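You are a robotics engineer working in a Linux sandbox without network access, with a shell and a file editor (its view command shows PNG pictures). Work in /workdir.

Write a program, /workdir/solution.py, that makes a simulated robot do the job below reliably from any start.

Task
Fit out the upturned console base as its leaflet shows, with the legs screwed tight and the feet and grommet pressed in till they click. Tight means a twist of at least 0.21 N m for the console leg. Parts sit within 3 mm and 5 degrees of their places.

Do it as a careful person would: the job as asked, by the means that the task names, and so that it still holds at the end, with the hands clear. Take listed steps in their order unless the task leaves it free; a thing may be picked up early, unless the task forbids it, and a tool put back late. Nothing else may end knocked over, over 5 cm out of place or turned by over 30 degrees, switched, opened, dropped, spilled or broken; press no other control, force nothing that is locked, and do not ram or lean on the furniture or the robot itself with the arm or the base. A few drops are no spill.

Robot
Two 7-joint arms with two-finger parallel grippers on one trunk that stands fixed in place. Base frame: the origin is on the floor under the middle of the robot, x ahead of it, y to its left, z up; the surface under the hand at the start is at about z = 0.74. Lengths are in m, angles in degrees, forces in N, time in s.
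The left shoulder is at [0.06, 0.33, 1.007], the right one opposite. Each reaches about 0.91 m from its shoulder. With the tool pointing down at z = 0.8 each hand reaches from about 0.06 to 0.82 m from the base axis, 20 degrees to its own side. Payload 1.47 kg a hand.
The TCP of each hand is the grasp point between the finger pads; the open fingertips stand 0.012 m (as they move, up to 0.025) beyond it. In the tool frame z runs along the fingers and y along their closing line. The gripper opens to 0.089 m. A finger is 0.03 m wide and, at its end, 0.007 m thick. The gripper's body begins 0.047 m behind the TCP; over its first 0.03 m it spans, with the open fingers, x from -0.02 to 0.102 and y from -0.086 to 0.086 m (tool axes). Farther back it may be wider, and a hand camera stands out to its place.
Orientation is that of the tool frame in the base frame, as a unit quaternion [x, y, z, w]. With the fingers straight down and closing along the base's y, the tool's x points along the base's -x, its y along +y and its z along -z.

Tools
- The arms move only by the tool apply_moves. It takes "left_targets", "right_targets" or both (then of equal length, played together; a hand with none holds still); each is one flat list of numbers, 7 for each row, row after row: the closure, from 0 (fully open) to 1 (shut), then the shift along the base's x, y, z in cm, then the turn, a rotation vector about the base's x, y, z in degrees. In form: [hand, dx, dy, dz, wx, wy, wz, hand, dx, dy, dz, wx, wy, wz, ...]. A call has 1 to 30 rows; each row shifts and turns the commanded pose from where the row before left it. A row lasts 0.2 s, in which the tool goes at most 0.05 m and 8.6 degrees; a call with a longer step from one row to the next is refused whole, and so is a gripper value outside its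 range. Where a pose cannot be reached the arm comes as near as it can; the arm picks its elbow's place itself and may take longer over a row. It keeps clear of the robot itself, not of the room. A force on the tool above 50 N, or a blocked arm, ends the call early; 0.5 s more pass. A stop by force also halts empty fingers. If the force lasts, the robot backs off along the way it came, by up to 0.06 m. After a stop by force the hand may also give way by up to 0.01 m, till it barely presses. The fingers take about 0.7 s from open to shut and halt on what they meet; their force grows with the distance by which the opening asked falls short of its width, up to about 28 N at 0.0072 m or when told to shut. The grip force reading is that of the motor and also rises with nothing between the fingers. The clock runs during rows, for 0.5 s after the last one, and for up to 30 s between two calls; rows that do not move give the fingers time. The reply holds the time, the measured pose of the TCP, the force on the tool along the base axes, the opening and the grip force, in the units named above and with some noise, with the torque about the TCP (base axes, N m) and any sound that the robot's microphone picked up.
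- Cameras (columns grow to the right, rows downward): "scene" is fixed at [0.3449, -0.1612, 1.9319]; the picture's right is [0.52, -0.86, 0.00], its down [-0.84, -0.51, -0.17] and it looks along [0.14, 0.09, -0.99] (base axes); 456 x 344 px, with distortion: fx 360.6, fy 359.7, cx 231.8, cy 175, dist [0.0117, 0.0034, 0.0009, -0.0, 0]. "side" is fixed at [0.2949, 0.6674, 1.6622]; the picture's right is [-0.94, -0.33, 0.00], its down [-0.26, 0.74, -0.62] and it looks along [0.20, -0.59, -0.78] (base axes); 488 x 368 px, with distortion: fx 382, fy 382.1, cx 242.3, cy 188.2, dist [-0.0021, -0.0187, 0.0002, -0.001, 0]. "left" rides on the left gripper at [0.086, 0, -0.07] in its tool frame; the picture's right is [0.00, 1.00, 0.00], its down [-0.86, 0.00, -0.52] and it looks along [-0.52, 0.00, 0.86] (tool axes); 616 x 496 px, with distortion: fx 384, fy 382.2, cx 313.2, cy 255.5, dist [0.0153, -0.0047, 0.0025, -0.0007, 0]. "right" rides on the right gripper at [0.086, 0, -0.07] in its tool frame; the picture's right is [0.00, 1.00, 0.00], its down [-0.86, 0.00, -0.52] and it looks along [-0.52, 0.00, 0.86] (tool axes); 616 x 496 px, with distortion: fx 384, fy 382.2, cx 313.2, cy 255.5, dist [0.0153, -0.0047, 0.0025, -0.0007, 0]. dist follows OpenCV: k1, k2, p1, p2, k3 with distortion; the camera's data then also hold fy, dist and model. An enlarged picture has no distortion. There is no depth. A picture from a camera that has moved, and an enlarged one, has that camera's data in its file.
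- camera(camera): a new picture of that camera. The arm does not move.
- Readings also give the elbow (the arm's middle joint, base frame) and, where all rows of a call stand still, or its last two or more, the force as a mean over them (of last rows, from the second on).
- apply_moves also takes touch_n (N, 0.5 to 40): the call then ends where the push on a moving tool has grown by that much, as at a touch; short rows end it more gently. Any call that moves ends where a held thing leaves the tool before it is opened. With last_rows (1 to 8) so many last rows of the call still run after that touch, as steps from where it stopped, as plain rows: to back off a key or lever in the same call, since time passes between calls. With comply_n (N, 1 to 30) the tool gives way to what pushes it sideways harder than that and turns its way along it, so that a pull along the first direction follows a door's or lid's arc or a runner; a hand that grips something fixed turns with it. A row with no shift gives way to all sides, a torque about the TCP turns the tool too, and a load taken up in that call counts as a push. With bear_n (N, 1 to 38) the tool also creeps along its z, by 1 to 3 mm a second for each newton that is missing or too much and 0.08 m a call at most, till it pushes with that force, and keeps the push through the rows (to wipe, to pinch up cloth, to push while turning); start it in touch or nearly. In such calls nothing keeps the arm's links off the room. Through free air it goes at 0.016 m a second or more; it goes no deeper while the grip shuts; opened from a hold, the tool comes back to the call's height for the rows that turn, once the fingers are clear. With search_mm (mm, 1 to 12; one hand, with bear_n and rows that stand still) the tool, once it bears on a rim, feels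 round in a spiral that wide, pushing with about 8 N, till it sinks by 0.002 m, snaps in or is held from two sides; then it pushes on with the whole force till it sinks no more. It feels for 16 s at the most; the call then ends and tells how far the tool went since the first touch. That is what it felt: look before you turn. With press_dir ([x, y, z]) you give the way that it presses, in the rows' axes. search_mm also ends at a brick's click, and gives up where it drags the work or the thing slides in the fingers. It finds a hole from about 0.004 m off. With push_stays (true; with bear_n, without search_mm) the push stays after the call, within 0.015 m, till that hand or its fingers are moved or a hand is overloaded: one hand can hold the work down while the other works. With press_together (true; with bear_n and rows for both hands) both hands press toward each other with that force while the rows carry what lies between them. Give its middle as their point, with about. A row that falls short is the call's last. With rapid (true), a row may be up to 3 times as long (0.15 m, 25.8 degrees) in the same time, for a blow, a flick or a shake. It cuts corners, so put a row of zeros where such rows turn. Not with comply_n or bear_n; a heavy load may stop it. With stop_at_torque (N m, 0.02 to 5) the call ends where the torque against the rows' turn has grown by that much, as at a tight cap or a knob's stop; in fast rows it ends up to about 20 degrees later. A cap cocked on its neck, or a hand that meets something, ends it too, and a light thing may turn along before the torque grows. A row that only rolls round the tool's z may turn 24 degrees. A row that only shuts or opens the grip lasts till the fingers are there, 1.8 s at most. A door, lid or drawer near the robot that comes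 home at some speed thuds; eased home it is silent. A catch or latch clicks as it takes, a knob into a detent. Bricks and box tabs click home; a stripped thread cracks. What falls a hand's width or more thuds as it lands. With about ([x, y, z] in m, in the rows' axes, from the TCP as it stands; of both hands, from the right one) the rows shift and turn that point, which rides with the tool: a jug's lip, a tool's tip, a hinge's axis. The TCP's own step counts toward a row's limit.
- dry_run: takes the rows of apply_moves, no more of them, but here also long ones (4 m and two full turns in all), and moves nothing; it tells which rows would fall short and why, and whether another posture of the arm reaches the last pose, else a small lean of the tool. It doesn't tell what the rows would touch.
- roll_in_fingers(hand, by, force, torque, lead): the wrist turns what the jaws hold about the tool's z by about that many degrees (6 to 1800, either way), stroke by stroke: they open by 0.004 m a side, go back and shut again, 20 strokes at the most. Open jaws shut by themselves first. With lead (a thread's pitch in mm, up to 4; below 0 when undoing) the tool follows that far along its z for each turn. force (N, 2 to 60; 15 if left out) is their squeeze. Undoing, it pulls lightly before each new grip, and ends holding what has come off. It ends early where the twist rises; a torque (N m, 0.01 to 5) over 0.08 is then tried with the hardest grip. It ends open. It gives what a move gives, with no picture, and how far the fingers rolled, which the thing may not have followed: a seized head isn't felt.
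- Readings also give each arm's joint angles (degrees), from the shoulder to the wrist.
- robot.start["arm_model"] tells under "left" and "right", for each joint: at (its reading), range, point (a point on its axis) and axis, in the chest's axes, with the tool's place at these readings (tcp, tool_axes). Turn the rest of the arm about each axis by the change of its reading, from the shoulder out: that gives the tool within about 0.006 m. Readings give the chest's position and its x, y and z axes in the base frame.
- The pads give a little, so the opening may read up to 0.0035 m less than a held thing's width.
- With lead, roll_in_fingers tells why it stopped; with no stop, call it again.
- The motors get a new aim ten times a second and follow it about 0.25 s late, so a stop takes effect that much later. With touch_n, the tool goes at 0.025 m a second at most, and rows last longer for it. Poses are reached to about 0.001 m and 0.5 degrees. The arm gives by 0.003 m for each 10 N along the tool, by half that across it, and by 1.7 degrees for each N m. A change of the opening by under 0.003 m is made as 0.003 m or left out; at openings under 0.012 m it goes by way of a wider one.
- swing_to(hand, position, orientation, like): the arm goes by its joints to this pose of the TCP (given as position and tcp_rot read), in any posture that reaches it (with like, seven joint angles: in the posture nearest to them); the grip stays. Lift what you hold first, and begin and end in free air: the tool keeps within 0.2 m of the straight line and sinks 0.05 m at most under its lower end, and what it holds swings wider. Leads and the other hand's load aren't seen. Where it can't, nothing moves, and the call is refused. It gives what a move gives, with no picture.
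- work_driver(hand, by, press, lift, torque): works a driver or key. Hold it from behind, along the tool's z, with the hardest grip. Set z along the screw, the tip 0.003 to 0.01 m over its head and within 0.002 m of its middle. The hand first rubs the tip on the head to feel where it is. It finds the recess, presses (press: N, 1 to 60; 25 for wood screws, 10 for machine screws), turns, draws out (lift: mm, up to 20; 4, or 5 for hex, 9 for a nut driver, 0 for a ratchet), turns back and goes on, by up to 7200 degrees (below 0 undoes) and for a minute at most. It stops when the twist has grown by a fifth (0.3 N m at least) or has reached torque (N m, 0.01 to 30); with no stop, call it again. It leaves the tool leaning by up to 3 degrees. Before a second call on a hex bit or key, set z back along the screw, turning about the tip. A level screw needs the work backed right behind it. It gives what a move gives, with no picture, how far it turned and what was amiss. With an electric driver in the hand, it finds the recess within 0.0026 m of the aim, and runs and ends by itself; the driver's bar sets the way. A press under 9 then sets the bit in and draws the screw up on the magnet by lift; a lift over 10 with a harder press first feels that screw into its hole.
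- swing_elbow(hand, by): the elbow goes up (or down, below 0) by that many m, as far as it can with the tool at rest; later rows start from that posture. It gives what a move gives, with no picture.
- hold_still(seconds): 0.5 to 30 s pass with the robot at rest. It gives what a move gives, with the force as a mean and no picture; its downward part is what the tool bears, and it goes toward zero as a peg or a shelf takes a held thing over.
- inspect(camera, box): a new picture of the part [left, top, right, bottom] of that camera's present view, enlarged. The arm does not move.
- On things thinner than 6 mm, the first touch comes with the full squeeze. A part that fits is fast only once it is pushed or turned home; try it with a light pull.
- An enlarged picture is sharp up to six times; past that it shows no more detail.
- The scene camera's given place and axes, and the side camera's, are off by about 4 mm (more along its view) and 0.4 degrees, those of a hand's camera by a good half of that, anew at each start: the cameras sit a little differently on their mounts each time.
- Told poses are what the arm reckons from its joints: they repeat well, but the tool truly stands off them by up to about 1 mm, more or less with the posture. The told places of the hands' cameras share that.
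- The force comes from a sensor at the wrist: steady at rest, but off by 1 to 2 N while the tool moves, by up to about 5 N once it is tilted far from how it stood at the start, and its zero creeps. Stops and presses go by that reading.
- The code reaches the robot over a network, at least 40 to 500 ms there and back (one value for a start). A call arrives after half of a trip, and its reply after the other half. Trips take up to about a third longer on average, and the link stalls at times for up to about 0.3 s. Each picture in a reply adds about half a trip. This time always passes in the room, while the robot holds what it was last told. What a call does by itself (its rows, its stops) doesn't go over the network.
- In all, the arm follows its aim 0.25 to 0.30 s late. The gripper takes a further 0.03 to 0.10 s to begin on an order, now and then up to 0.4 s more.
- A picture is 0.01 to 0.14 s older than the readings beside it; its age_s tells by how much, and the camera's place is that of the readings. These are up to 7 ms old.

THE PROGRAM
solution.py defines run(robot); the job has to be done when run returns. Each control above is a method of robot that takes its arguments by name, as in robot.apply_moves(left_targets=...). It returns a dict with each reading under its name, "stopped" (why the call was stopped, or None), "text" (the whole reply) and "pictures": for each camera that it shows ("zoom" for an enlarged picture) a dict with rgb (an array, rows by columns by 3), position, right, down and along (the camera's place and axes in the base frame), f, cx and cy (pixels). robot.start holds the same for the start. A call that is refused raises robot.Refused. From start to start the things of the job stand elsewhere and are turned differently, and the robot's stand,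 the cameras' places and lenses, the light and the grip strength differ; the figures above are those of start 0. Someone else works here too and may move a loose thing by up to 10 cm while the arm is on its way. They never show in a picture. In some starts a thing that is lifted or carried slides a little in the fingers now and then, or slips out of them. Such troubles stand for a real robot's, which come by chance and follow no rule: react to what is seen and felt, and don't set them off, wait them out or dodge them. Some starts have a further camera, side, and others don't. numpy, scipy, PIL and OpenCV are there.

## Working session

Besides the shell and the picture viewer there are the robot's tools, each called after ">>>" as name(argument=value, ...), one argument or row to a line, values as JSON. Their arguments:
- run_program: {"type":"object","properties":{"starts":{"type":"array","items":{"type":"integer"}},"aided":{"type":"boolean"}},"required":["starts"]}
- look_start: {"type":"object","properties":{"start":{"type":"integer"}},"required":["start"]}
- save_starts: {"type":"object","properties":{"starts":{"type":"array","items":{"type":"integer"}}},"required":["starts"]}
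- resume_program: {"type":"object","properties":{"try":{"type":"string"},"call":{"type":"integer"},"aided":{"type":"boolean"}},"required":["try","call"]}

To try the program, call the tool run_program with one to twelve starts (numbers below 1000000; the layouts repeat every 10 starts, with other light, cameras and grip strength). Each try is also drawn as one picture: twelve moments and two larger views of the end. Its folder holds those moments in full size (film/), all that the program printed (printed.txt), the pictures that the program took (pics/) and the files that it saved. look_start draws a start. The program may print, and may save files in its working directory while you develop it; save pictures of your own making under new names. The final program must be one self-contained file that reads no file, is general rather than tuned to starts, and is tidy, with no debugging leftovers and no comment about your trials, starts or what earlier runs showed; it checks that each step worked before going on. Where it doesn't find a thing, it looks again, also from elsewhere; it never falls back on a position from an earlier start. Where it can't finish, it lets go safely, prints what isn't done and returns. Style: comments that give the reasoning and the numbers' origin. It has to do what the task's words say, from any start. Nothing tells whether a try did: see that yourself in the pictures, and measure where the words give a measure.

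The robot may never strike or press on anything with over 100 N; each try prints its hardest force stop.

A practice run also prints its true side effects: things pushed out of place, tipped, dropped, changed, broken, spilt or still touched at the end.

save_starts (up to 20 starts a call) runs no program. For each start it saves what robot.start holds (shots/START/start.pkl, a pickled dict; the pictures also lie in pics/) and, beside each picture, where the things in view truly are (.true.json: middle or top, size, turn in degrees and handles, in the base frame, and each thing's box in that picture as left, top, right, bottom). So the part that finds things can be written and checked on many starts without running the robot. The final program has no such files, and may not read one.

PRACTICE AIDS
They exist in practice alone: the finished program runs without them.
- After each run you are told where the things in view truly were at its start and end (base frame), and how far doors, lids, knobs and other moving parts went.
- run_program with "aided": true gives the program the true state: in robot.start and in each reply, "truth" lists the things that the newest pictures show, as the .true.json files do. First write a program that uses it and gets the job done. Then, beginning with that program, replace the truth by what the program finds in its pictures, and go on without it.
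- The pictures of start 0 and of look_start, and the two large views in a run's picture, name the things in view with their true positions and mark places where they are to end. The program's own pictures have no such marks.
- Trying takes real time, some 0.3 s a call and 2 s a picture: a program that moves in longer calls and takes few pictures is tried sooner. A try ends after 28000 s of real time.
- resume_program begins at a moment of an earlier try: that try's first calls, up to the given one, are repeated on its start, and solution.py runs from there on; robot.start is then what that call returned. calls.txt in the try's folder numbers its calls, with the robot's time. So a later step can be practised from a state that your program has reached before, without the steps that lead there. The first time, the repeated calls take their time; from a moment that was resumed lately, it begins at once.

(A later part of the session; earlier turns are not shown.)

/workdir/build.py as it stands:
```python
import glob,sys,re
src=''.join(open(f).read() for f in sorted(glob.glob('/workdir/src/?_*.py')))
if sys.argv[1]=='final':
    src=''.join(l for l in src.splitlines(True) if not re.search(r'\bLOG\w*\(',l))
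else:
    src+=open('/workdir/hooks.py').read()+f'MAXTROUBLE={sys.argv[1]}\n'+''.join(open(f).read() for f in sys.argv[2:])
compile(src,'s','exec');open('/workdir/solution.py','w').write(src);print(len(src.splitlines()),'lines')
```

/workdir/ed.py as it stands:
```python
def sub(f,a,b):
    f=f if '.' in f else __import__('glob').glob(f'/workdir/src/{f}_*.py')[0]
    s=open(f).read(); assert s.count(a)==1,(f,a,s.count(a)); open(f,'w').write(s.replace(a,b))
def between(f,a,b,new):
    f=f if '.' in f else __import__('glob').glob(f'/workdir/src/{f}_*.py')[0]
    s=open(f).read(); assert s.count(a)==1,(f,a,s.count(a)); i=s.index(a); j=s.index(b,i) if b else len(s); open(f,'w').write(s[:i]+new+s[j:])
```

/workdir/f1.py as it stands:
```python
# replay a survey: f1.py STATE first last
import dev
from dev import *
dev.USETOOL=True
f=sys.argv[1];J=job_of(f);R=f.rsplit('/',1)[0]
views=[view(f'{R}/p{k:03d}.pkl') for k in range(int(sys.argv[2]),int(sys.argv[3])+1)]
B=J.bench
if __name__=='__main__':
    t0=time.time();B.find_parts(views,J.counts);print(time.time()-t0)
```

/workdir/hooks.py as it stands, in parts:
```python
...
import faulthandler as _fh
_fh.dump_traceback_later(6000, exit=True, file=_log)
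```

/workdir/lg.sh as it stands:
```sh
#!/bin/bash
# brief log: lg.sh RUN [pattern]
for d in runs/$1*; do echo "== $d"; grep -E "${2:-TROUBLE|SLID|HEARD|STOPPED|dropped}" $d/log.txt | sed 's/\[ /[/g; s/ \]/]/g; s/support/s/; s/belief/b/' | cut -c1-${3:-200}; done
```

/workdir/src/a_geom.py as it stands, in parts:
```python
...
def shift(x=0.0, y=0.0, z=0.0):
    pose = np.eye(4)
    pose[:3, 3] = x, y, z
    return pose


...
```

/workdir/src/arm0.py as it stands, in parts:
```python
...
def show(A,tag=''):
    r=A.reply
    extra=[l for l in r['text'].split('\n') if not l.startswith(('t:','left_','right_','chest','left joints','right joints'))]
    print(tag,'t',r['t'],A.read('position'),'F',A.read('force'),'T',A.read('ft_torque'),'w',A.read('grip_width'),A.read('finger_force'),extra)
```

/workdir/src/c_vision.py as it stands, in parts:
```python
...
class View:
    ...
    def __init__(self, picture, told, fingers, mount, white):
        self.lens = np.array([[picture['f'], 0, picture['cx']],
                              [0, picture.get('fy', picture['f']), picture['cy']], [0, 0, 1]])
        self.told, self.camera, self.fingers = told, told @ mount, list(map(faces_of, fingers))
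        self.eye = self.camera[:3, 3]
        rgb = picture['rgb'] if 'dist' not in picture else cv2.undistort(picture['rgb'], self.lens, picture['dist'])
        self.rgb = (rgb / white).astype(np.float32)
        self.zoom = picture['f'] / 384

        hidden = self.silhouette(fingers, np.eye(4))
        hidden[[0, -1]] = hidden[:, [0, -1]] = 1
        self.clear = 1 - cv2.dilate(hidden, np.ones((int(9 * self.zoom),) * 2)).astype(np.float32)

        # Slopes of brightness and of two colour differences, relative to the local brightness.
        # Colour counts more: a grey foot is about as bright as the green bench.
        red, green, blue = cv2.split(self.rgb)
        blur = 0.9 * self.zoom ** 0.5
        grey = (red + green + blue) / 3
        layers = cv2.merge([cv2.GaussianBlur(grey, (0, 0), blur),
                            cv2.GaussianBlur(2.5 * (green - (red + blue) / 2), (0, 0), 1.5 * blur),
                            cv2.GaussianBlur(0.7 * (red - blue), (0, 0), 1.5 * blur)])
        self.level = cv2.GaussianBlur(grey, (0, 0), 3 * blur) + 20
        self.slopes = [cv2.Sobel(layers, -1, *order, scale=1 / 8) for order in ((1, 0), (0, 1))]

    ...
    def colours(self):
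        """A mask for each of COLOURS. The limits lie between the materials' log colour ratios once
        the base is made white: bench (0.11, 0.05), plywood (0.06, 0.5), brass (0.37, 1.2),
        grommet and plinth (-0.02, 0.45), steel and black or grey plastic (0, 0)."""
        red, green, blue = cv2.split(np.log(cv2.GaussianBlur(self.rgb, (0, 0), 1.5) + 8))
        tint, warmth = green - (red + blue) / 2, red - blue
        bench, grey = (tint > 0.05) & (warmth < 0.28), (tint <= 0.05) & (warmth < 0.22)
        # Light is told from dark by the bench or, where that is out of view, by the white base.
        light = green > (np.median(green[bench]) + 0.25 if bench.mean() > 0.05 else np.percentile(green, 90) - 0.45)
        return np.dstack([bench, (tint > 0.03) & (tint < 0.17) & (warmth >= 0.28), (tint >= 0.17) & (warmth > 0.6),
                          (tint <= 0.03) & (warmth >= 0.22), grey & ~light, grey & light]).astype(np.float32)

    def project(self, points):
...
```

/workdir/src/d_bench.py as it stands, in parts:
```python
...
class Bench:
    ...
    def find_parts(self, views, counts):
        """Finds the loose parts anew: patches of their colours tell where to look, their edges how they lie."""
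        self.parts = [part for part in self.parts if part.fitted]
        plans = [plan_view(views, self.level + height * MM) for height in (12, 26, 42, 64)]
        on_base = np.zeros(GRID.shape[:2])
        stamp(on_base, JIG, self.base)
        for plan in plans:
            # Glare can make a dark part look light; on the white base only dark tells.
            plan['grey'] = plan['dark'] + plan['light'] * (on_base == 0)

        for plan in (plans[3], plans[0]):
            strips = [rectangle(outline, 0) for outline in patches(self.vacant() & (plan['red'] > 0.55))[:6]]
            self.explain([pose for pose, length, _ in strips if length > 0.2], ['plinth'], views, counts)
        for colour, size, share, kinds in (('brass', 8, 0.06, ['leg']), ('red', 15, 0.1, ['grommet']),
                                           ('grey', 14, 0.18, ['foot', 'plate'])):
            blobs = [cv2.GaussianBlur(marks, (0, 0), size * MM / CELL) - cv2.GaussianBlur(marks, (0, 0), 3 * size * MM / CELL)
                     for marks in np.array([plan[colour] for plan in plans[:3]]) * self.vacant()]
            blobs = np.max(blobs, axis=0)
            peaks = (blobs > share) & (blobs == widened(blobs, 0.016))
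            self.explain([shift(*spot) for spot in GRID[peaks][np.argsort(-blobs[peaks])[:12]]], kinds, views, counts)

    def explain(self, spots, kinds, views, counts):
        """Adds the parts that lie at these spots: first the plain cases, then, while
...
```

View /workdir/v/a.png

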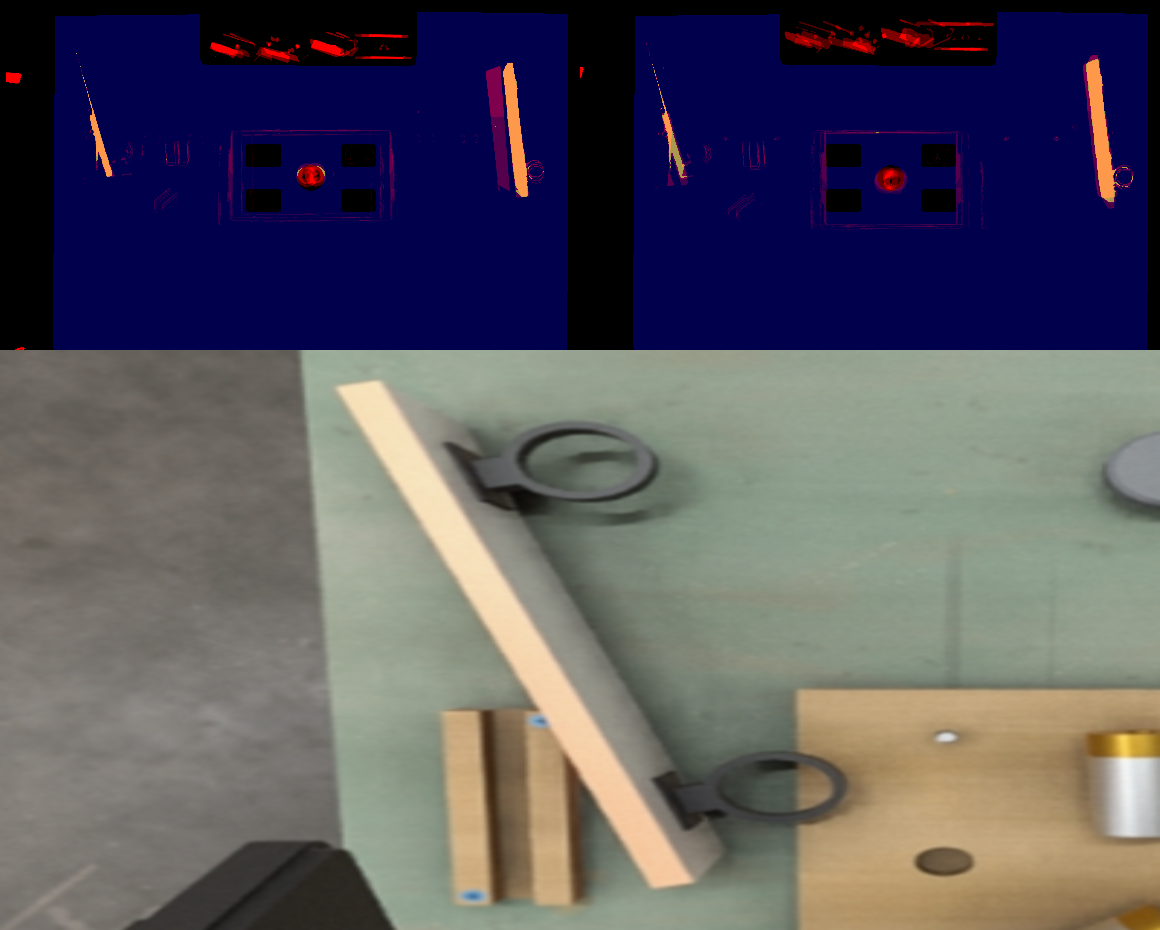

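```bash
cd /workdir && python - <<'E'
from ed import *
sub('c','''        self.rgb = (rgb / white).astype(np.float32)
''','''        self.rgb, self.clipped = (rgb / white).astype(np.float32), (rgb[..., 0] > 248) & (rgb[..., 2] < 235)
''')
sub('c','''        return np.dstack([bench, (tint > 0.03) & (tint < 0.17) & (warmth >= 0.28), (tint >= 0.17) & (warmth > 0.6),
                          (tint <= 0.03) & (warmth >= 0.22), grey & ~light, grey & light]).astype(np.float32)
''','''        # A board's top edge can be redder than the camera is able to show.
        reddish = ((tint <= 0.03) & (warmth >= 0.22)) | (self.clipped & (tint < 0.1) & (warmth > 0.12))
        return np.dstack([bench, (tint > 0.03) & (tint < 0.17) & (warmth >= 0.28), (tint >= 0.17) & (warmth > 0.6),
                          reddish, grey & ~light, grey & light]).astype(np.float32)
''')
sub('d','''            self.explain([pose for pose, length, _ in strips if length > 0.2], ['plinth'], views, counts)
''','''            # A strip that is too short may be either end of a board.
            self.explain([pose @ shift(x=end * (0.27 - length) / 2) for pose, length, _ in strips if length > 0.12
                          for end in ((0,) if length > 0.24 else (0, 1, -1))], ['plinth'], views, counts)
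''')
E
python f1.py runs/016_start48/state451.gz 74 85; cat c6.py | head -40; df -h /workdir | tail -1; du -sh runs
```

```text
found plinth 0.78 [ 681.2  -434.41  770.92] head -173.6 tilt 0.0
found plinth 0.74 [717.07 420.6  770.31] head -163.8 tilt 0.0
found leg 0.68 [533.51 260.59 769.03] head -140.9 tilt 90.0
found leg 0.65 [638.94 251.34 768.7 ] head -87.1 tilt 90.0
found leg 0.54 [ 409.93 -159.98  769.66] head 80.3 tilt 0.0
found foot 0.77 [ 423.07 -483.67  751.98] head -101.3 tilt 0.0
found foot 0.77 [ 338.1  -275.82  753.04] head -29.6 tilt 0.0
found foot 0.76 [395.16  -2.92 753.  ] head -117.7 tilt 0.0
found foot 0.77 [818.75 243.68 750.04] head -38.4 tilt 0.0
2.6225554943084717
import dev
from dev import *
COUNTS=dict(grommet=1,plate=4,leg=4,plinth=2,foot=4)
KIND={'cable grommet':'grommet','leg plate':'plate','console leg':'leg','plinth board':'plinth','glide foot':'foot'}
ims=[];log=[]
dev.LOG=lambda *a: log.append(a)
for R in sys.argv[1:]:
    T,D=dataset(R);vs=D['left']['views']+D['right']['views'];t0=time.time();log.clear()
    B=Bench(D['right']['b']);B.map_fixtures(vs);t1=time.time();B.find_parts(vs,COUNTS)
    print(R,len(B.parts),'time',round(t1-t0,1),round(time.time()-t1,1),'wall',round(GRID[0,(B.fixed[0]>1.5).sum(),1]-B.base[1,3],4))
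    sc={a[3]:a[2] for a in log};o=[]
    for t in T:
        if t['name'] not in KIND: continue
        k=KIND[t['name']];c=lambda p:(p.pose@shift(y=0.026*(k=='plinth')))[:3,3]-t['centre']
        P=[p for p in B.parts if p.kind==k]
        if not P: print('MISSING',t);continue
        p=min(P,key=lambda p:np.linalg.norm(c(p)));e=np.linalg.norm(c(p))*1000
        o.append(f"{k[:3]} {sc[desc(p.pose)]:.2f} {e:.1f}mm {tilt_of(p.pose)-t['tilt']:.0f}d"+(' !!!' if e>3.5 else ''))
    print('  ',' | '.join(o))
    for a in log:
        if 'drop' in a[0]: print(*a)
    pickle.dump(dict(fixed=B.fixed,base=B.base,bare=B.bare,open=B.open,parts=[(p.kind,p.pose) for p in B.parts]),open(R+'/bench.pk','wb'))
    ims.append(cv2.applyColorMap(np.clip((B.relief()-B.level)*3500+20*B.bare,0,255).astype(np.uint8),cv2.COLORMAP_TURBO)[::-1,::-1][40:470])
mont('v/a.png',2,1.1,ims[:6])
/dev/vda        252G  3.6G   78G   5% /
2.1G	runs
```

```bash
cd /workdir && sed -i 's/dump_traceback_later(6000/dump_traceback_later(12000/' hooks.py && python build.py 14
```

```text
1542 lines
```

>>> run_program(
  starts=[50,51,52,53,54,55,56,57,58,59,42,47],
)

```text
start 50: the program ran to its end; ended at 1582 s after 774 calls; force stops 0; side effects: none; picture: runs/019_start50/film.png
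truly, at the start (base frame, m): leg plate middle [0.319, 0.116, 0.751], turned -22.0 degrees; leg plate middle [0.434, -0.078, 0.751], turned -14.0 degrees; leg plate middle [0.742, 0.159, 0.751], turned 166.0 degrees; leg plate middle [0.51, -0.35, 0.755], turned -90.0 degrees; plinth board middle [0.62, 0.416, 0.775], turned 180.0 degrees; plinth board middle [0.62, -0.456, 0.775], turned 0.0 degrees; console leg middle [0.429, -0.002, 0.756], turned -127.0 degrees; glide foot middle [0.764, 0.285, 0.751], turned -63.0 degrees; console leg middle [0.38, -0.454, 0.756], turned 41.0 degrees; glide foot middle [0.414, -0.197, 0.751], turned -173.0 degrees; console leg middle [0.721, 0.056, 0.756], turned -125.0 degrees; glide foot middle [0.325, 0.042, 0.751], turned 126.0 degrees; console leg middle [0.811, -0.275, 0.756], turned -156.0 degrees; glide foot middle [0.324, -0.21, 0.751], turned -179.0 degrees; cable grommet middle [0.743, -0.362, 0.751], turned -119.0 degrees; console base middle [0.585, -0.02, 0.773], turned -90.0 degrees
truly, at the end (base frame, m): leg plate middle [0.539, -0.115, 0.773], turned -90.0 degrees; leg plate middle [0.629, 0.075, 0.773], turned 90.0 degrees; leg plate middle [0.539, 0.075, 0.773], turned 90.0 degrees; leg plate middle [0.629, -0.115, 0.773], turned -90.0 degrees; plinth board middle [0.529, -0.02, 0.801], turned -90.0 degrees; plinth board middle [0.641, -0.02, 0.801], turned 90.0 degrees; console leg middle [0.63, -0.115, 0.814], turned 76.0 degrees; glide foot middle [0.54, 0.075, 0.845], turned -90.0 degrees; console leg middle [0.63, 0.075, 0.814], turned -115.0 degrees; glide foot middle [0.54, -0.115, 0.845], turned -135.0 degrees; console leg middle [0.54, 0.075, 0.814], turned -124.0 degrees; glide foot middle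 [0.63, 0.075, 0.845], turned 105.0 degrees; console leg middle [0.54, -0.115, 0.814], turned -59.0 degrees; glide foot middle [0.63, -0.115, 0.845], turned 176.0 degrees; cable grommet middle [0.585, -0.02, 0.768], turned -82.0 degrees
grommet: stopped in row 2 (right hand): the held thing left the tool; the commanded pose is now the measured one
The console base is fitted out.

start 51: the program ran to its end; ended at 1666 s after 1018 calls; force stops 0; side effects: none; picture: runs/019_start51/film.png
truly, at the start (base frame, m): leg plate middle [0.348, 0.201, 0.751], turned 55.0 degrees; leg plate middle [0.762, -0.243, 0.751], turned 132.0 degrees; leg plate middle [0.408, -0.114, 0.751], turned 36.0 degrees; leg plate middle [0.877, -0.39, 0.751], turned 136.0 degrees; plinth board middle [0.62, 0.316, 0.775], turned 180.0 degrees; plinth board middle [0.62, -0.556, 0.775], turned 0.0 degrees; console leg middle [0.613, 0.249, 0.768], turned -172.0 degrees; glide foot middle [0.391, 0.086, 0.751], turned 155.0 degrees; console leg middle [0.768, -0.14, 0.756], turned 117.0 degrees; glide foot middle [0.38, -0.247, 0.751], turned -48.0 degrees; console leg middle [0.44, 0.009, 0.756], turned -82.0 degrees; glide foot middle [0.735, 0.096, 0.751], turned -85.0 degrees; console leg middle [0.611, -0.408, 0.768], turned -26.0 degrees; glide foot middle [0.452, -0.398, 0.751], turned -142.0 degrees; cable grommet middle [0.745, -0.38, 0.754], turned -90.0 degrees; console base middle [0.585, -0.12, 0.773], turned -90.0 degrees
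truly, at the end (base frame, m): leg plate middle [0.63, -0.024, 0.773], turned 89.0 degrees; leg plate middle [0.54, -0.215, 0.773], turned 90.0 degrees; leg plate middle [0.63, -0.215, 0.773], turned 90.0 degrees; leg plate middle [0.54, -0.025, 0.773], turned -90.0 degrees; plinth board middle [0.528, -0.12, 0.801], turned -90.0 degrees; plinth board middle [0.641, -0.119, 0.801], turned 90.0 degrees; console leg middle [0.63, -0.215, 0.814], turned -77.0 degrees; glide foot middle [0.54, -0.215, 0.845], turned 127.0 degrees; console leg middle [0.54, -0.025, 0.814], turned -115.0 degrees; glide foot middle [0.63, -0.215, 0.845], turned -82.0 degrees; console leg middle [0.54, -0.215, 0.814], turned 77.0 degrees; glide foot middle [0.63, -0.025, 0.845], turned -172.0 degrees; console leg middle [0.63, -0.025, 0.814], turned -127.0 degrees; glide foot middle [0.54, -0.025, 0.845], turned -103.0 degrees; cable grommet middle [0.585, -0.12, 0.768], turned -32.0 degrees; console base middle [0.585, -0.12, 0.773], turned -90.0 degrees
grommet: stopped in row 2 (right hand): the held thing left the tool; the commanded pose is now the measured one
near left plate: there is no free spot for the plate
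far right leg: the fingers met something on their way to the leg
The console base is fitted out.

start 52: the program ran to its end; ended at 1675 s after 968 calls; force stops 0; side effects: none; picture: runs/019_start52/film.png
truly, at the start (base frame, m): leg plate middle [0.371, 0.295, 0.751], turned -149.0 degrees; leg plate middle [0.404, -0.231, 0.751], turned 87.0 degrees; leg plate middle [0.719, 0.205, 0.753], turned -178.0 degrees; leg plate middle [0.442, -0.467, 0.75], turned 19.0 degrees; plinth board middle [0.62, 0.316, 0.775], turned 180.0 degrees; plinth board middle [0.62, -0.556, 0.775], turned 0.0 degrees; console leg middle [0.786, 0.109, 0.756], turned 9.0 degrees; glide foot middle [0.397, -0.064, 0.751], turned -2.0 degrees; console leg middle [0.745, -0.482, 0.756], turned 16.0 degrees; glide foot middle [0.763, -0.161, 0.751], turned 2.0 degrees; console leg middle [0.719, 0.048, 0.756], turned 71.0 degrees; glide foot middle [0.358, 0.16, 0.751], turned -49.0 degrees; console leg middle [0.618, -0.369, 0.768], turned -153.0 degrees; glide foot middle [0.587, -0.45, 0.753], turned -90.0 degrees; cable grommet middle [0.772, -0.308, 0.751], turned -33.0 degrees; console base middle [0.585, -0.12, 0.773], turned -90.0 degrees
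truly, at the end (base frame, m): leg plate middle [0.629, -0.025, 0.773], turned 90.0 degrees; leg plate middle [0.63, -0.214, 0.773], turned 89.0 degrees; leg plate middle [0.539, -0.025, 0.773], turned 90.0 degrees; leg plate middle [0.54, -0.215, 0.773], turned -90.0 degrees; plinth board middle [0.528, -0.119, 0.801], turned -90.0 degrees; plinth board middle [0.641, -0.12, 0.801], turned 90.0 degrees; console leg middle [0.54, -0.215, 0.814], turned -73.0 degrees; glide foot middle [0.63, -0.215, 0.845], turned -47.0 degrees; console leg middle [0.63, -0.025, 0.814], turned -119.0 degrees; glide foot middle [0.54, -0.025, 0.845], turned -67.0 degrees; console leg middle [0.54, -0.025, 0.814], turned -124.0 degrees; glide foot middle [0.63, -0.025, 0.845], turned -46.0 degrees; console leg middle [0.63, -0.215, 0.814], turned 64.0 degrees; glide foot middle [0.54, -0.215, 0.845], turned -74.0 degrees; cable grommet middle [0.585, -0.12, 0.768], turned 58.0 degrees; console base middle [0.585, -0.12, 0.773], turned -90.0 degrees
far plinth: the plinth does not go into its seat
The console base is fitted out.

start 53: the program ran to its end; ended at 1606 s after 815 calls; force stops 0; side effects: none; picture: runs/019_start53/film.png
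truly, at the start (base frame, m): leg plate middle [0.351, 0.117, 0.751], turned 32.0 degrees; leg plate middle [0.454, -0.205, 0.751], turned 31.0 degrees; leg plate middle [0.403, 0.248, 0.751], turned -150.0 degrees; leg plate middle [0.51, -0.35, 0.755], turned -90.0 degrees; plinth board middle [0.62, 0.416, 0.775], turned 180.0 degrees; plinth board middle [0.62, -0.456, 0.775], turned 0.0 degrees; console leg middle [0.76, 0.251, 0.756], turned -166.0 degrees; glide foot middle [0.587, 0.21, 0.753], turned -90.0 degrees; console leg middle [0.415, -0.332, 0.756], turned 80.0 degrees; glide foot middle [0.371, 0.009, 0.751], turned -48.0 degrees; console leg middle [0.661, 0.262, 0.768], turned -119.0 degrees; glide foot middle [0.746, 0.163, 0.751], turned 116.0 degrees; console leg middle [0.736, -0.199, 0.756], turned 128.0 degrees; glide foot middle [0.805, -0.353, 0.751], turned 42.0 degrees; cable grommet middle [0.774, -0.079, 0.751], turned 125.0 degrees; console base middle [0.585, -0.02, 0.773], turned -90.0 degrees
truly, at the end (base frame, m): leg plate middle [0.63, 0.075, 0.773], turned 90.0 degrees; leg plate middle [0.54, 0.074, 0.773], turned 90.0 degrees; leg plate middle [0.54, -0.115, 0.773], turned -90.0 degrees; leg plate middle [0.63, -0.116, 0.773], turned -90.0 degrees; plinth board middle [0.528, -0.02, 0.801], turned -90.0 degrees; plinth board middle [0.641, -0.021, 0.801], turned 90.0 degrees; console leg middle [0.63, 0.075, 0.814], turned -96.0 degrees; glide foot middle [0.63, 0.075, 0.845], turned -105.0 degrees; console leg middle [0.63, -0.115, 0.814], turned 61.0 degrees; glide foot middle [0.63, -0.115, 0.845], turned -80.0 degrees; console leg middle [0.54, -0.115, 0.814], turned 31.0 degrees; glide foot middle [0.54, -0.115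, 0.845], turned 84.0 degrees; console leg middle [0.54, 0.075, 0.814], turned -123.0 degrees; glide foot middle [0.54, 0.075, 0.845], turned 98.0 degrees; cable grommet middle [0.585, -0.02, 0.768], turned 25.0 degrees
The console base is fitted out.

start 54: the program ran to its end; ended at 2613 s after 1829 calls; force stops 0; side effects: none; picture: runs/019_start54/film.png
truly, at the start (base frame, m): leg plate middle [0.453, 0.181, 0.75], turned 98.0 degrees; leg plate middle [0.348, -0.338, 0.751], turned 2.0 degrees; leg plate middle [0.458, 0.302, 0.752], turned 63.0 degrees; leg plate middle [0.51, -0.35, 0.755], turned -90.0 degrees; plinth board middle [0.62, 0.416, 0.775], turned 180.0 degrees; plinth board middle [0.62, -0.456, 0.775], turned 0.0 degrees; console leg middle [0.605, 0.231, 0.768], turned -9.0 degrees; glide foot middle [0.405, 0.028, 0.751], turned -12.0 degrees; console leg middle [0.431, -0.243, 0.756], turned -108.0 degrees; glide foot middle [0.405, -0.097, 0.751], turned -170.0 degrees; console leg middle [0.661, 0.245, 0.768], turned 80.0 degrees; glide foot middle [0.749, 0.068, 0.751], turned 127.0 degrees; console leg middle [0.622, -0.199, 0.768], turned -84.0 degrees; glide foot middle [0.803, -0.339, 0.751], turned -4.0 degrees; cable grommet middle [0.74, -0.06, 0.751], turned -72.0 degrees; console base middle [0.585, -0.02, 0.773], turned -90.0 degrees
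truly, at the end (base frame, m): leg plate middle [0.63, 0.075, 0.773], turned 90.0 degrees; leg plate middle [0.629, -0.115, 0.773], turned 90.0 degrees; leg plate middle [0.54, 0.075, 0.773], turned 91.0 degrees; leg plate middle [0.539, -0.116, 0.773], turned -90.0 degrees; plinth board middle [0.641, -0.019, 0.801], turned 90.0 degrees; plinth board middle [0.636, -0.443, 0.781], turned 0.0 degrees; console leg middle [0.54, 0.075, 0.814], turned -52.0 degrees; glide foot middle [0.405, 0.028, 0.751], turned -12.0 degrees; console leg middle [0.54, -0.115, 0.814], turned 81.0 degrees; glide foot middle [0.405, -0.097, 0.751], turned -170.0 degrees; console leg middle [0.63, 0.075, 0.814], turned -30.0 degrees; glide foot middle [0.4, 0.12, 0.751], turned -28.0 degrees; console leg middle [0.63, -0.115, 0.814], turned 60.0 degrees; glide foot middle [0.803, -0.339, 0.751], turned -4.0 degrees; cable grommet middle [0.585, -0.02, 0.768], turned -81.0 degrees
grommet: the grommet is no longer where it was
grommet: there is no free spot for the grommet
far right plate: the plate slipped out of the right hand
far plinth: the plinth slipped out of the right hand
near plinth: no plinth is to be seen
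near plinth: no plinth is to be seen
near plinth: no plinth is to be seen
near plinth: no plinth is to be seen
near plinth: no plinth is to be seen
near plinth: no plinth is to be seen
Not done: near plinth, far right foot, near right foot, far left foot, near left foot

start 55: the program ran to its end; ended at 1479 s after 841 calls; force stops 0; side effects: none; picture: runs/019_start55/film.png
truly, at the start (base frame, m): leg plate middle [0.418, -0.073, 0.751], turned 98.0 degrees; leg plate middle [0.324, -0.187, 0.751], turned 146.0 degrees; leg plate middle [0.346, 0.216, 0.751], turned 98.0 degrees; leg plate middle [0.456, -0.214, 0.751], turned 94.0 degrees; plinth board middle [0.62, 0.416, 0.775], turned 180.0 degrees; plinth board middle [0.62, -0.456, 0.775], turned 0.0 degrees; console leg middle [0.763, 0.255, 0.756], turned -110.0 degrees; glide foot middle [0.587, 0.21, 0.753], turned -90.0 degrees; console leg middle [0.567, -0.313, 0.768], turned -156.0 degrees; glide foot middle [0.397, 0.014, 0.751], turned -70.0 degrees; console leg middle [0.781, 0.144, 0.756], turned 90.0 degrees; glide foot middle [0.417, 0.267, 0.751], turned -66.0 degrees; console leg middle [0.833, -0.299, 0.756], turned 138.0 degrees; glide foot middle [0.814, -0.409, 0.751], turned -154.0 degrees; cable grommet middle [0.731, -0.15, 0.751], turned -66.0 degrees; console base middle [0.585, -0.02, 0.773], turned -90.0 degrees
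truly, at the end (base frame, m): leg plate middle [0.629, 0.075, 0.773], turned 90.0 degrees; leg plate middle [0.63, -0.115, 0.773], turned 90.0 degrees; leg plate middle [0.54, -0.115, 0.773], turned 90.0 degrees; leg plate middle [0.539, 0.075, 0.773], turned 90.0 degrees; plinth board middle [0.528, -0.02, 0.801], turned -90.0 degrees; plinth board middle [0.641, -0.019, 0.801], turned 90.0 degrees; console leg middle [0.629, -0.115, 0.814], turned 23.0 degrees; glide foot middle [0.63, 0.075, 0.845], turned -98.0 degrees; console leg middle [0.63, 0.075, 0.814], turned -34.0 degrees; glide foot middle [0.629, -0.115, 0.845], turned -114.0 degrees; console leg middle [0.54, 0.075, 0.814], turned 142.0 degrees; glide foot middle [0.539, -0.115, 0.845], turned -101.0 degrees; console leg middle [0.539, -0.115, 0.814], turned -32.0 degrees; glide foot middle [0.54, 0.075, 0.845], turned -98.0 degrees; cable grommet middle [0.585, -0.02, 0.768], turned -37.0 degrees
The console base is fitted out.

start 56: the program ran to its end; ended at 1997 s after 1191 calls; force stops 0; side effects: none; picture: runs/019_start56/film.png
truly, at the start (base frame, m): leg plate middle [0.447, 0.238, 0.751], turned 38.0 degrees; leg plate middle [0.819, -0.308, 0.751], turned 180.0 degrees; leg plate middle [0.756, 0.227, 0.751], turned 149.0 degrees; leg plate middle [0.51, -0.3, 0.755], turned -90.0 degrees; plinth board middle [0.526, 0.457, 0.771], turned 6.0 degrees; plinth board middle [0.62, -0.406, 0.775], turned 0.0 degrees; console leg middle [0.433, 0.061, 0.756], turned -19.0 degrees; glide foot middle [0.369, 0.223, 0.751], turned -161.0 degrees; console leg middle [0.514, -0.183, 0.768], turned -173.0 degrees; glide foot middle [0.412, -0.163, 0.751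], turned -112.0 degrees; console leg middle [0.569, 0.231, 0.768], turned -95.0 degrees; glide foot middle [0.735, 0.317, 0.751], turned -177.0 degrees; console leg middle [0.63, -0.213, 0.768], turned -145.0 degrees; glide foot middle [0.342, -0.303, 0.751], turned 23.0 degrees; cable grommet middle [0.743, -0.179, 0.752], turned -139.0 degrees; console base middle [0.585, 0.03, 0.773], turned -90.0 degrees
truly, at the end (base frame, m): leg plate middle [0.629, 0.125, 0.773], turned 90.0 degrees; leg plate middle [0.54, 0.125, 0.773], turned -90.0 degrees; leg plate middle [0.539, -0.065, 0.773], turned 90.0 degrees; leg plate middle [0.63, -0.066, 0.773], turned -90.0 degrees; plinth board middle [0.641, 0.03, 0.801], turned 90.0 degrees; plinth board middle [0.528, 0.029, 0.801], turned -90.0 degrees; console leg middle [0.629, -0.065, 0.814], turned 29.0 degrees; glide foot middle [0.539, -0.065, 0.845], turned 177.0 degrees; console leg middle [0.54, 0.125, 0.814], turned -127.0 degrees; glide foot middle [0.54, 0.125, 0.845], turned -75.0 degrees; console leg middle [0.539, -0.065, 0.814], turned -149.0 degrees; glide foot middle [0.63, 0.125, 0.845], turned 162.0 degrees; console leg middle [0.63, 0.125, 0.814], turned -16.0 degrees; glide foot middle [0.629, -0.065, 0.845], turned 62.0 degrees; cable grommet middle [0.585, 0.03, 0.768], turned -150.0 degrees
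grommet: the right arm does not reach [0.6 0.  0.8]
grommet: stopped in row 2 (right hand): the held thing left the tool; the commanded pose is now the measured one
far right leg: the leg is no longer where it was
near plinth: the plinth does not go into its seat
The console base is fitted out.

start 57: the program ran to its end; ended at 1707 s after 854 calls; force stops 0; side effects: none; picture: runs/019_start57/film.png
truly, at the start (base frame, m): leg plate middle [0.436, 0.303, 0.751], turned -43.0 degrees; leg plate middle [0.51, -0.25, 0.755], turned -90.0 degrees; leg plate middle [0.44, 0.034, 0.751], turned 125.0 degrees; leg plate middle [0.417, -0.196, 0.751], turned 40.0 degrees; plinth board middle [0.62, 0.416, 0.775], turned 180.0 degrees; plinth board middle [0.62, -0.456, 0.775], turned 0.0 degrees; console leg middle [0.527, 0.233, 0.768], turned 152.0 degrees; glide foot middle [0.555, 0.156, 0.753], turned 94.0 degrees; console leg middle [0.427, -0.334, 0.756], turned 153.0 degrees; glide foot middle [0.783, -0.378, 0.751], turned -145.0 degrees; console leg middle [0.73, 0.316, 0.756], turned 2.0 degrees; glide foot middle [0.587, 0.31, 0.753], turned -90.0 degrees; console leg middle [0.623, -0.266, 0.768], turned 120.0 degrees; glide foot middle [0.84, -0.268, 0.751], turned 12.0 degrees; cable grommet middle [0.756, 0.127, 0.751], turned 36.0 degrees; console base middle [0.585, -0.02, 0.773], turned -90.0 degrees
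truly, at the end (base frame, m): leg plate middle [0.54, -0.115, 0.773], turned -90.0 degrees; leg plate middle [0.629, 0.075, 0.773], turned -90.0 degrees; leg plate middle [0.539, 0.075, 0.773], turned 90.0 degrees; leg plate middle [0.629, -0.115, 0.773], turned 90.0 degrees; plinth board middle [0.528, -0.019, 0.801], turned -90.0 degrees; plinth board middle [0.642, -0.02, 0.801], turned 90.0 degrees; console leg middle [0.54, -0.115, 0.814], turned 30.0 degrees; glide foot middle [0.63, 0.075, 0.845], turned 56.0 degrees; console leg middle [0.63, 0.075, 0.814], turned -120.0 degrees; glide foot middle [0.63, -0.115, 0.845], turned 62.0 degrees; console leg middle [0.54, 0.075, 0.814], turned 24.0 degrees; glide foot middle [0.54, -0.115, 0.845], turned -135.0 degrees; console leg middle [0.63, -0.115, 0.814], turned -53.0 degrees; glide foot middle [0.54, 0.075, 0.845], turned 64.0 degrees; cable grommet middle [0.585, -0.02, 0.768], turned 107.0 degrees
The console base is fitted out.

start 58: the program ran to its end; ended at 2722 s after 1590 calls; force stops 0; side effects: none; picture: runs/019_start58/film.png
truly, at the start (base frame, m): leg plate middle [0.32, 0.134, 0.751], turned 73.0 degrees; leg plate middle [0.752, -0.038, 0.751], turned 65.0 degrees; leg plate middle [0.747, 0.183, 0.751], turned -178.0 degrees; leg plate middle [0.393, -0.151, 0.751], turned -163.0 degrees; plinth board middle [0.725, 0.397, 0.771], turned -164.0 degrees; plinth board middle [0.686, -0.46, 0.771], turned -173.0 degrees; console leg middle [0.639, 0.253, 0.768], turned 93.0 degrees; glide foot middle [0.394, -0.002, 0.751], turned -58.0 degrees; console leg middle [0.514, -0.33, 0.768], turned 120.0 degrees; glide foot middle [0.425, -0.485, 0.751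], turned -108.0 degrees; console leg middle [0.534, 0.262, 0.768], turned 129.0 degrees; glide foot middle [0.819, 0.245, 0.751], turned -177.0 degrees; console leg middle [0.562, -0.277, 0.768], turned 171.0 degrees; glide foot middle [0.338, -0.277, 0.751], turned -25.0 degrees; cable grommet middle [0.796, -0.356, 0.751], turned 57.0 degrees; console base middle [0.585, -0.02, 0.773], turned -90.0 degrees
truly, at the end (base frame, m): leg plate middle [0.54, -0.115, 0.773], turned 90.0 degrees; leg plate middle [0.539, 0.075, 0.773], turned -90.0 degrees; leg plate middle [0.629, 0.075, 0.773], turned 90.0 degrees; leg plate middle [0.629, -0.115, 0.773], turned -90.0 degrees; plinth board middle [0.641, -0.02, 0.801], turned 90.0 degrees; plinth board middle [0.691, -0.431, 0.772], turned 179.0 degrees; console leg middle [0.54, 0.075, 0.814], turned 55.0 degrees; glide foot middle [0.394, -0.002, 0.751], turned -58.0 degrees; console leg middle [0.54, -0.115, 0.814], turned -38.0 degrees; glide foot middle [0.425, -0.485, 0.751], turned -108.0 degrees; console leg middle [0.63, 0.075, 0.814], turned 33.0 degrees; glide foot middle [0.819, 0.245, 0.751], turned -177.0 degrees; console leg middle [0.63, -0.115, 0.814], turned 143.0 degrees; glide foot middle [0.338, -0.277, 0.751], turned -25.0 degrees; cable grommet middle [0.585, -0.02, 0.768], turned 172.0 degrees
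near right plate: the plate is no longer where it was
far plinth: the plinth slipped out of the right hand
near plinth: no plinth is in reach
near plinth: no plinth is in reach
near plinth: no plinth is to be seen
near plinth: no plinth is in reach
near plinth: no plinth is to be seen
near plinth: no plinth is in reach
Not done: near plinth, far right foot, near right foot, far left foot, near left foot

start 59: the program ran to its end; ended at 2177 s after 1459 calls; force stops 0; side effects: none; picture: runs/019_start59/film.png
truly, at the start (base frame, m): leg plate middle [0.338, 0.053, 0.751], turned -32.0 degrees; leg plate middle [0.366, -0.367, 0.751], turned -54.0 degrees; leg plate middle [0.74, 0.101, 0.751], turned 70.0 degrees; leg plate middle [0.755, -0.19, 0.751], turned 10.0 degrees; plinth board middle [0.62, 0.416, 0.775], turned 180.0 degrees; plinth board middle [0.62, -0.456, 0.775], turned 0.0 degrees; console leg middle [0.744, -0.009, 0.756], turned -51.0 degrees; glide foot middle [0.761, 0.265, 0.751], turned 0.0 degrees; console leg middle [0.574, -0.268, 0.768], turned -49.0 degrees; glide foot middle [0.335, -0.184, 0.751], turned 42.0 degrees; console leg middle [0.577, 0.275, 0.768], turned 36.0 degrees; glide foot middle [0.387, 0.186, 0.751], turned -50.0 degrees; console leg middle [0.413, -0.196, 0.756], turned -76.0 degrees; glide foot middle [0.385, -0.037, 0.751], turned -67.0 degrees; cable grommet middle [0.814, -0.299, 0.751], turned 11.0 degrees; console base middle [0.585, -0.02, 0.773], turned -90.0 degrees
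truly, at the end (base frame, m): leg plate middle [0.539, -0.115, 0.773], turned -90.0 degrees; leg plate middle [0.63, -0.115, 0.773], turned -89.0 degrees; leg plate middle [0.539, 0.075, 0.773], turned -90.0 degrees; leg plate middle [0.63, 0.075, 0.773], turned -90.0 degrees; plinth board middle [0.626, 0.387, 0.779], turned 179.0 degrees; plinth board middle [0.641, -0.019, 0.801], turned 90.0 degrees; console leg middle [0.54, 0.075, 0.814], turned 156.0 degrees; glide foot middle [0.761, 0.265, 0.751], turned 0.0 degrees; console leg middle [0.54, -0.115, 0.814], turned 75.0 degrees; glide foot middle [0.335, -0.184, 0.751], turned 42.0 degrees; console leg middle [0.63, -0.115, 0.814], turned -18.0 degrees; glide foot middle [0.387, 0.186, 0.751], turned -50.0 degrees; console leg middle [0.63, 0.075, 0.814], turned -54.0 degrees; glide foot middle [0.385, -0.037, 0.751], turned -67.0 degrees; cable grommet middle [0.585, -0.02, 0.768], turned -126.0 degrees
grommet: the right arm cannot make out where the base is
near plinth: the plinth slipped out of the left hand
near plinth: no plinth is to be seen
near plinth: no plinth is to be seen
near plinth: no plinth is to be seen
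near plinth: no plinth is to be seen
near plinth: no plinth is to be seen
Not done: near plinth, far right foot, near right foot, far left foot, near left foot

start 42: the program ran to its end; ended at 1511 s after 803 calls; force stops 0; side effects: none; picture: runs/019_start42/film.png
truly, at the start (base frame, m): leg plate middle [0.371, 0.295, 0.751], turned -149.0 degrees; leg plate middle [0.404, -0.231, 0.751], turned 87.0 degrees; leg plate middle [0.719, 0.205, 0.753], turned -178.0 degrees; leg plate middle [0.442, -0.467, 0.75], turned 19.0 degrees; plinth board middle [0.62, 0.316, 0.775], turned 180.0 degrees; plinth board middle [0.62, -0.556, 0.775], turned 0.0 degrees; console leg middle [0.786, 0.109, 0.756], turned 9.0 degrees; glide foot middle [0.397, -0.064, 0.751], turned -2.0 degrees; console leg middle [0.745, -0.482, 0.756], turned 16.0 degrees; glide foot middle [0.763, -0.161, 0.751], turned 2.0 degrees; console leg middle [0.719, 0.048, 0.756], turned 71.0 degrees; glide foot middle [0.358, 0.16, 0.751], turned -49.0 degrees; console leg middle [0.618, -0.369, 0.768], turned -153.0 degrees; glide foot middle [0.587, -0.45, 0.753], turned -90.0 degrees; cable grommet middle [0.772, -0.308, 0.751], turned -33.0 degrees; console base middle [0.585, -0.12, 0.773], turned -90.0 degrees
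truly, at the end (base frame, m): leg plate middle [0.629, -0.025, 0.773], turned 90.0 degrees; leg plate middle [0.63, -0.214, 0.773], turned 90.0 degrees; leg plate middle [0.539, -0.025, 0.773], turned 90.0 degrees; leg plate middle [0.54, -0.215, 0.773], turned -90.0 degrees; plinth board middle [0.528, -0.12, 0.801], turned -90.0 degrees; plinth board middle [0.641, -0.119, 0.801], turned 90.0 degrees; console leg middle [0.54, -0.215, 0.814], turned -77.0 degrees; glide foot middle [0.63, -0.215, 0.845], turned -46.0 degrees; console leg middle [0.63, -0.025, 0.814], turned -119.0 degrees; glide foot middle [0.54, -0.025, 0.845], turned -94.0 degrees; console leg middle [0.54, -0.025, 0.814], turned -122.0 degrees; glide foot middle [0.63, -0.025, 0.845], turned -57.0 degrees; console leg middle [0.63, -0.215, 0.814], turned -44.0 degrees; glide foot middle [0.54, -0.215, 0.845], turned -60.0 degrees; cable grommet middle [0.585, -0.12, 0.768], turned 94.0 degrees; console base middle [0.585, -0.12, 0.773], turned -90.0 degrees
The console base is fitted out.

start 47: the program ran to its end; ended at 1844 s after 1157 calls; force stops 0; side effects: none; picture: runs/019_start47/film.png
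truly, at the start (base frame, m): leg plate middle [0.436, 0.303, 0.751], turned -43.0 degrees; leg plate middle [0.51, -0.25, 0.755], turned -90.0 degrees; leg plate middle [0.44, 0.034, 0.751], turned 125.0 degrees; leg plate middle [0.417, -0.196, 0.751], turned 40.0 degrees; plinth board middle [0.62, 0.416, 0.775], turned 180.0 degrees; plinth board middle [0.62, -0.456, 0.775], turned 0.0 degrees; console leg middle [0.527, 0.233, 0.768], turned 152.0 degrees; glide foot middle [0.555, 0.156, 0.753], turned 94.0 degrees; console leg middle [0.426, -0.334, 0.756], turned 153.0 degrees; glide foot middle [0.783, -0.378, 0.751], turned -145.0 degrees; console leg middle [0.73, 0.316, 0.756], turned 2.0 degrees; glide foot middle [0.587, 0.31, 0.753], turned -90.0 degrees; console leg middle [0.623, -0.266, 0.768], turned 120.0 degrees; glide foot middle [0.84, -0.268, 0.751], turned 12.0 degrees; cable grommet middle [0.756, 0.127, 0.751], turned 36.0 degrees; console base middle [0.585, -0.02, 0.773], turned -90.0 degrees
truly, at the end (base frame, m): leg plate middle [0.54, -0.115, 0.773], turned -91.0 degrees; leg plate middle [0.63, 0.075, 0.773], turned -91.0 degrees; leg plate middle [0.54, 0.075, 0.773], turned 90.0 degrees; leg plate middle [0.63, -0.115, 0.773], turned 90.0 degrees; plinth board middle [0.529, -0.02, 0.801], turned -90.0 degrees; plinth board middle [0.641, -0.02, 0.801], turned 90.0 degrees; console leg middle [0.63, 0.075, 0.814], turned 0.0 degrees; glide foot middle [0.54, 0.075, 0.845], turned -25.0 degrees; console leg middle [0.54, -0.115, 0.814], turned -141.0 degrees; glide foot middle [0.63, -0.115, 0.845], turned 57.0 degrees; console leg middle [0.54, 0.075, 0.814], turned -74.0 degrees; glide foot middle [0.54, -0.115, 0.845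], turned -126.0 degrees; console leg middle [0.63, -0.115, 0.814], turned 62.0 degrees; glide foot middle [0.63, 0.075, 0.845], turned 39.0 degrees; cable grommet middle [0.585, -0.02, 0.768], turned 18.0 degrees
grommet: stopped in row 2 (right hand): the held thing left the tool; the commanded pose is now the measured one
near left leg: the leg slipped out of the left hand
near left leg: the leg slipped out of the right hand
far plinth: the plinth slipped out of the right hand
The console base is fitted out.
```

```bash
cd /workdir; ./lg.sh 019 'TROUBLE|HEARD' 190 | grep -v "no plinth is"; for s in 50 51; do c=$(grep -m1 "TROUBLE stopped in row 2" runs/019_start$s/log.txt | awk '{print substr($2,2)}'); awk -v c=$c '$1>=c-8 && $1<=c+1' runs/019_start$s/mycalls.txt | cut -c1-170; echo; done
```

```text
== runs/019_start42
== runs/019_start47
250s c207 p31 TROUBLE stopped in row 2 (right hand): the held thing left the tool; the commanded pose is now the measured one < persist fill make_fast press move rows call
996s c534 p81 TROUBLE the leg slipped out of the left hand < persist fill deliver hand_over bring travel move rows call
1125s c654 p100 TROUBLE the leg slipped out of the right hand < persist fill deliver insert bring travel swing swing swing_to call
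1396s c803 p123 TROUBLE the plinth slipped out of the right hand < persist fill deliver pick_up move rows call
== runs/019_start50
262s c177 p27 TROUBLE stopped in row 2 (right hand): the held thing left the tool; the commanded pose is now the measured one < persist fill make_fast press move rows call
== runs/019_start51
216s c177 p27 TROUBLE stopped in row 2 (right hand): the held thing left the tool; the commanded pose is now the measured one < persist fill make_fast press move rows call
379s c301 p47 TROUBLE there is no free spot for the plate < persist fill deliver set_down
559s c451 p71 TROUBLE the fingers met something on their way to the leg < persist fill deliver pick_up close_on
== runs/019_start52
1229s c629 p93 TROUBLE the plinth does not go into its seat < persist fill deliver insert
== runs/019_start53
== runs/019_start54
193s c153 p25 TROUBLE the grommet is no longer where it was < persist fill deliver pick_up study
305s c248 p42 TROUBLE there is no free spot for the grommet < persist fill deliver set_down
500s c403 p68 TROUBLE the plate slipped out of the right hand < persist fill deliver insert bring travel swing swing_to call
1607s c933 p149 TROUBLE the plinth slipped out of the right hand < persist fill deliver pick_up move rows call
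== runs/019_start55
== runs/019_start56
245s c178 p28 TROUBLE the right arm does not reach [0.6 0. 0.8] < persist fill deliver insert bring travel
387s c298 p47 TROUBLE stopped in row 2 (right hand): the held thing left the tool; the commanded pose is now the measured one < persist fill make_fast press move rows call
613s c470 p75 TROUBLE the leg is no longer where it was < persist fill deliver pick_up study
1633s c913 p142 TROUBLE the plinth does not go into its seat < persist fill deliver insert
== runs/019_start57
== runs/019_start58
359s c245 p39 TROUBLE the plate is no longer where it was < persist fill deliver pick_up study
1484s c697 p109 TROUBLE the plinth slipped out of the right hand < persist fill deliver insert bring travel move rows call
== runs/019_start59
103s c78 p11 TROUBLE the right arm cannot make out where the base is < persist <lambda> prepare calibrate
1435s c763 p117 TROUBLE the plinth slipped out of the left hand < persist fill deliver insert bring travel swing swing swing_to call
169 246.0 right {'right_targets': 10, 'bear_n': 14, 'comply_n': 2} [584.7 -20.1 796.7] h30.0 t179.7 w 40.7 F [-1.1 -1.5 14.1] [30. 38.  1. 92. -1. 49.  1.] 
170 247.7 right {'right_targets': 1} [584.5 -20.3 796.8] h30.0 t179.7 w 52.8 F [ 0.6 -0.1  0.6] [30. 38.  1. 92. -1. 49.  1.] 
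171 249.3 right {'right_targets': 4} [581.6 -21.8 831.5] h30.0 t179.5 w 52.8 F [ 0.3 -0.4  0.3] [30. 34.  1. 92. -1. 54.  1.] 
172 250.8 right {'right_targets': 1} [581.6 -21.8 831.3] h30.0 t179.4 w 26.0 F [ 0.3 -0.4  0.2] [30. 35.  1. 92. -1. 54.  1.] 
173 252.0 right {'right_targets': 1} [585.  -20.5 817.7] h30.0 t179.8 w 26.0 F [ 0.2 -0.2  0.1] [29. 36.  1. 92. -1. 52.  1.] 
174 254.4 right {'right_targets': 8, 'touch_n': 3} [585.4 -19.5 804.2] h30.0 t179.8 w 26.0 F [ 0.4 -0.5  0.6] [30. 37.  1. 92. -1. 50.  1.] ["stopped in row 8 (right hand
175 257.3 right {'right_targets': 10, 'bear_n': 22, 'comply_n': 2} [585.7 -19.2 803.8] h30.0 t179.7 w 26.7 F [-1.  -1.3 21.8] [30. 38.  1. 92. -1. 50.  1.] 
176 260.7 right {'right_targets': 10, 'bear_n': 30, 'comply_n': 2} [585.1 -18.9 803.1] h30.1 t179.9 w 24.8 F [-1.3 -1.1 30.7] [29. 38.  2. 92. -1. 51.  1.] ['heard: snap'
177 262.2 right {'right_targets': 2} [577.  -25.4 824.2] h29.9 t178.2 w 26.7 F [ 0.1 -0.3  0.2] [29. 35.  2. 92. -1. 55.  1.] ['stopped in row 2 (right hand): the held th
178 265.0 right {'right_targets': 9, 'touch_n': 15} [577.6 -24.4 869.2] h29.9 t178.2 w 26.7 F [ 0.1 -0.6  0.2] [29. 32.  2. 89. -1. 61.  1.] 

169 202.8 right {'right_targets': 10, 'bear_n': 14, 'comply_n': 2} [ 585.6 -119.7  797.5] h14.9 t179.7 w 44.0 F [-1.7 -0.8 14.7] [ 22.  30.  -0. 105.   0.  44.   7.] 
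170 204.3 right {'right_targets': 1} [ 585.2 -119.8  797.5] h14.9 t179.7 w 56.0 F [ 0.2 -0.1 -0.2] [ 22.  30.  -0. 105.  -0.  44.   7.] 
171 205.7 right {'right_targets': 4} [ 581.8 -121.4  832.6] h14.9 t179.5 w 56.0 F [ 0.5  0.2 -0.4] [ 22.  27.  -0. 104.  -0.  50.   7.] 
172 206.9 right {'right_targets': 1} [ 581.8 -121.4  832.5] h14.9 t179.5 w 26.0 F [0.5 0.1 0. ] [ 22.  27.  -0. 104.  -0.  50.   7.] 
173 207.7 right {'right_targets': 1} [ 585.  -120.1  819.6] h15.1 t179.7 w 26.0 F [ 0.3  0.1 -0.1] [ 22.  28.   0. 105.  -0.  47.   7.] 
174 209.9 right {'right_targets': 8, 'touch_n': 3} [ 584.9 -120.2  805.6] h15.1 t179.7 w 26.0 F [ 0.3 -0.1  0.6] [ 22.  29.   0. 105.  -0.  45.   7.] ["stopped in row 8 (
175 212.5 right {'right_targets': 10, 'bear_n': 22, 'comply_n': 2} [ 586.7 -119.4  805.1] h15.1 t179.5 w 26.8 F [-0.8 -0.2 21.9] [ 22.  30.   0. 105.  -0.  45.   7.] 
176 215.1 right {'right_targets': 10, 'bear_n': 30, 'comply_n': 2} [ 586.3 -119.7  804.1] h14.9 t179.7 w 22.8 F [-0.3 -1.2 29.8] [ 22.  30.   0. 104.  -0.  46.   7.] ['he
177 216.3 right {'right_targets': 2} [ 577.2 -123.1  821.9] h14.9 t178.4 w 26.4 F [ 0.3 -0.1 -0.2] [ 21.  27.   0. 105.   0.  50.   7.] ['stopped in row 2 (right hand): t
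178 218.8 right {'right_targets': 9, 'touch_n': 15} [ 578.1 -123.3  867.1] h14.9 t178.4 w 26.4 F [ 0.2 -0.3 -0.6] [ 21.  24.   0. 102.   0.  56.   7.] 
```

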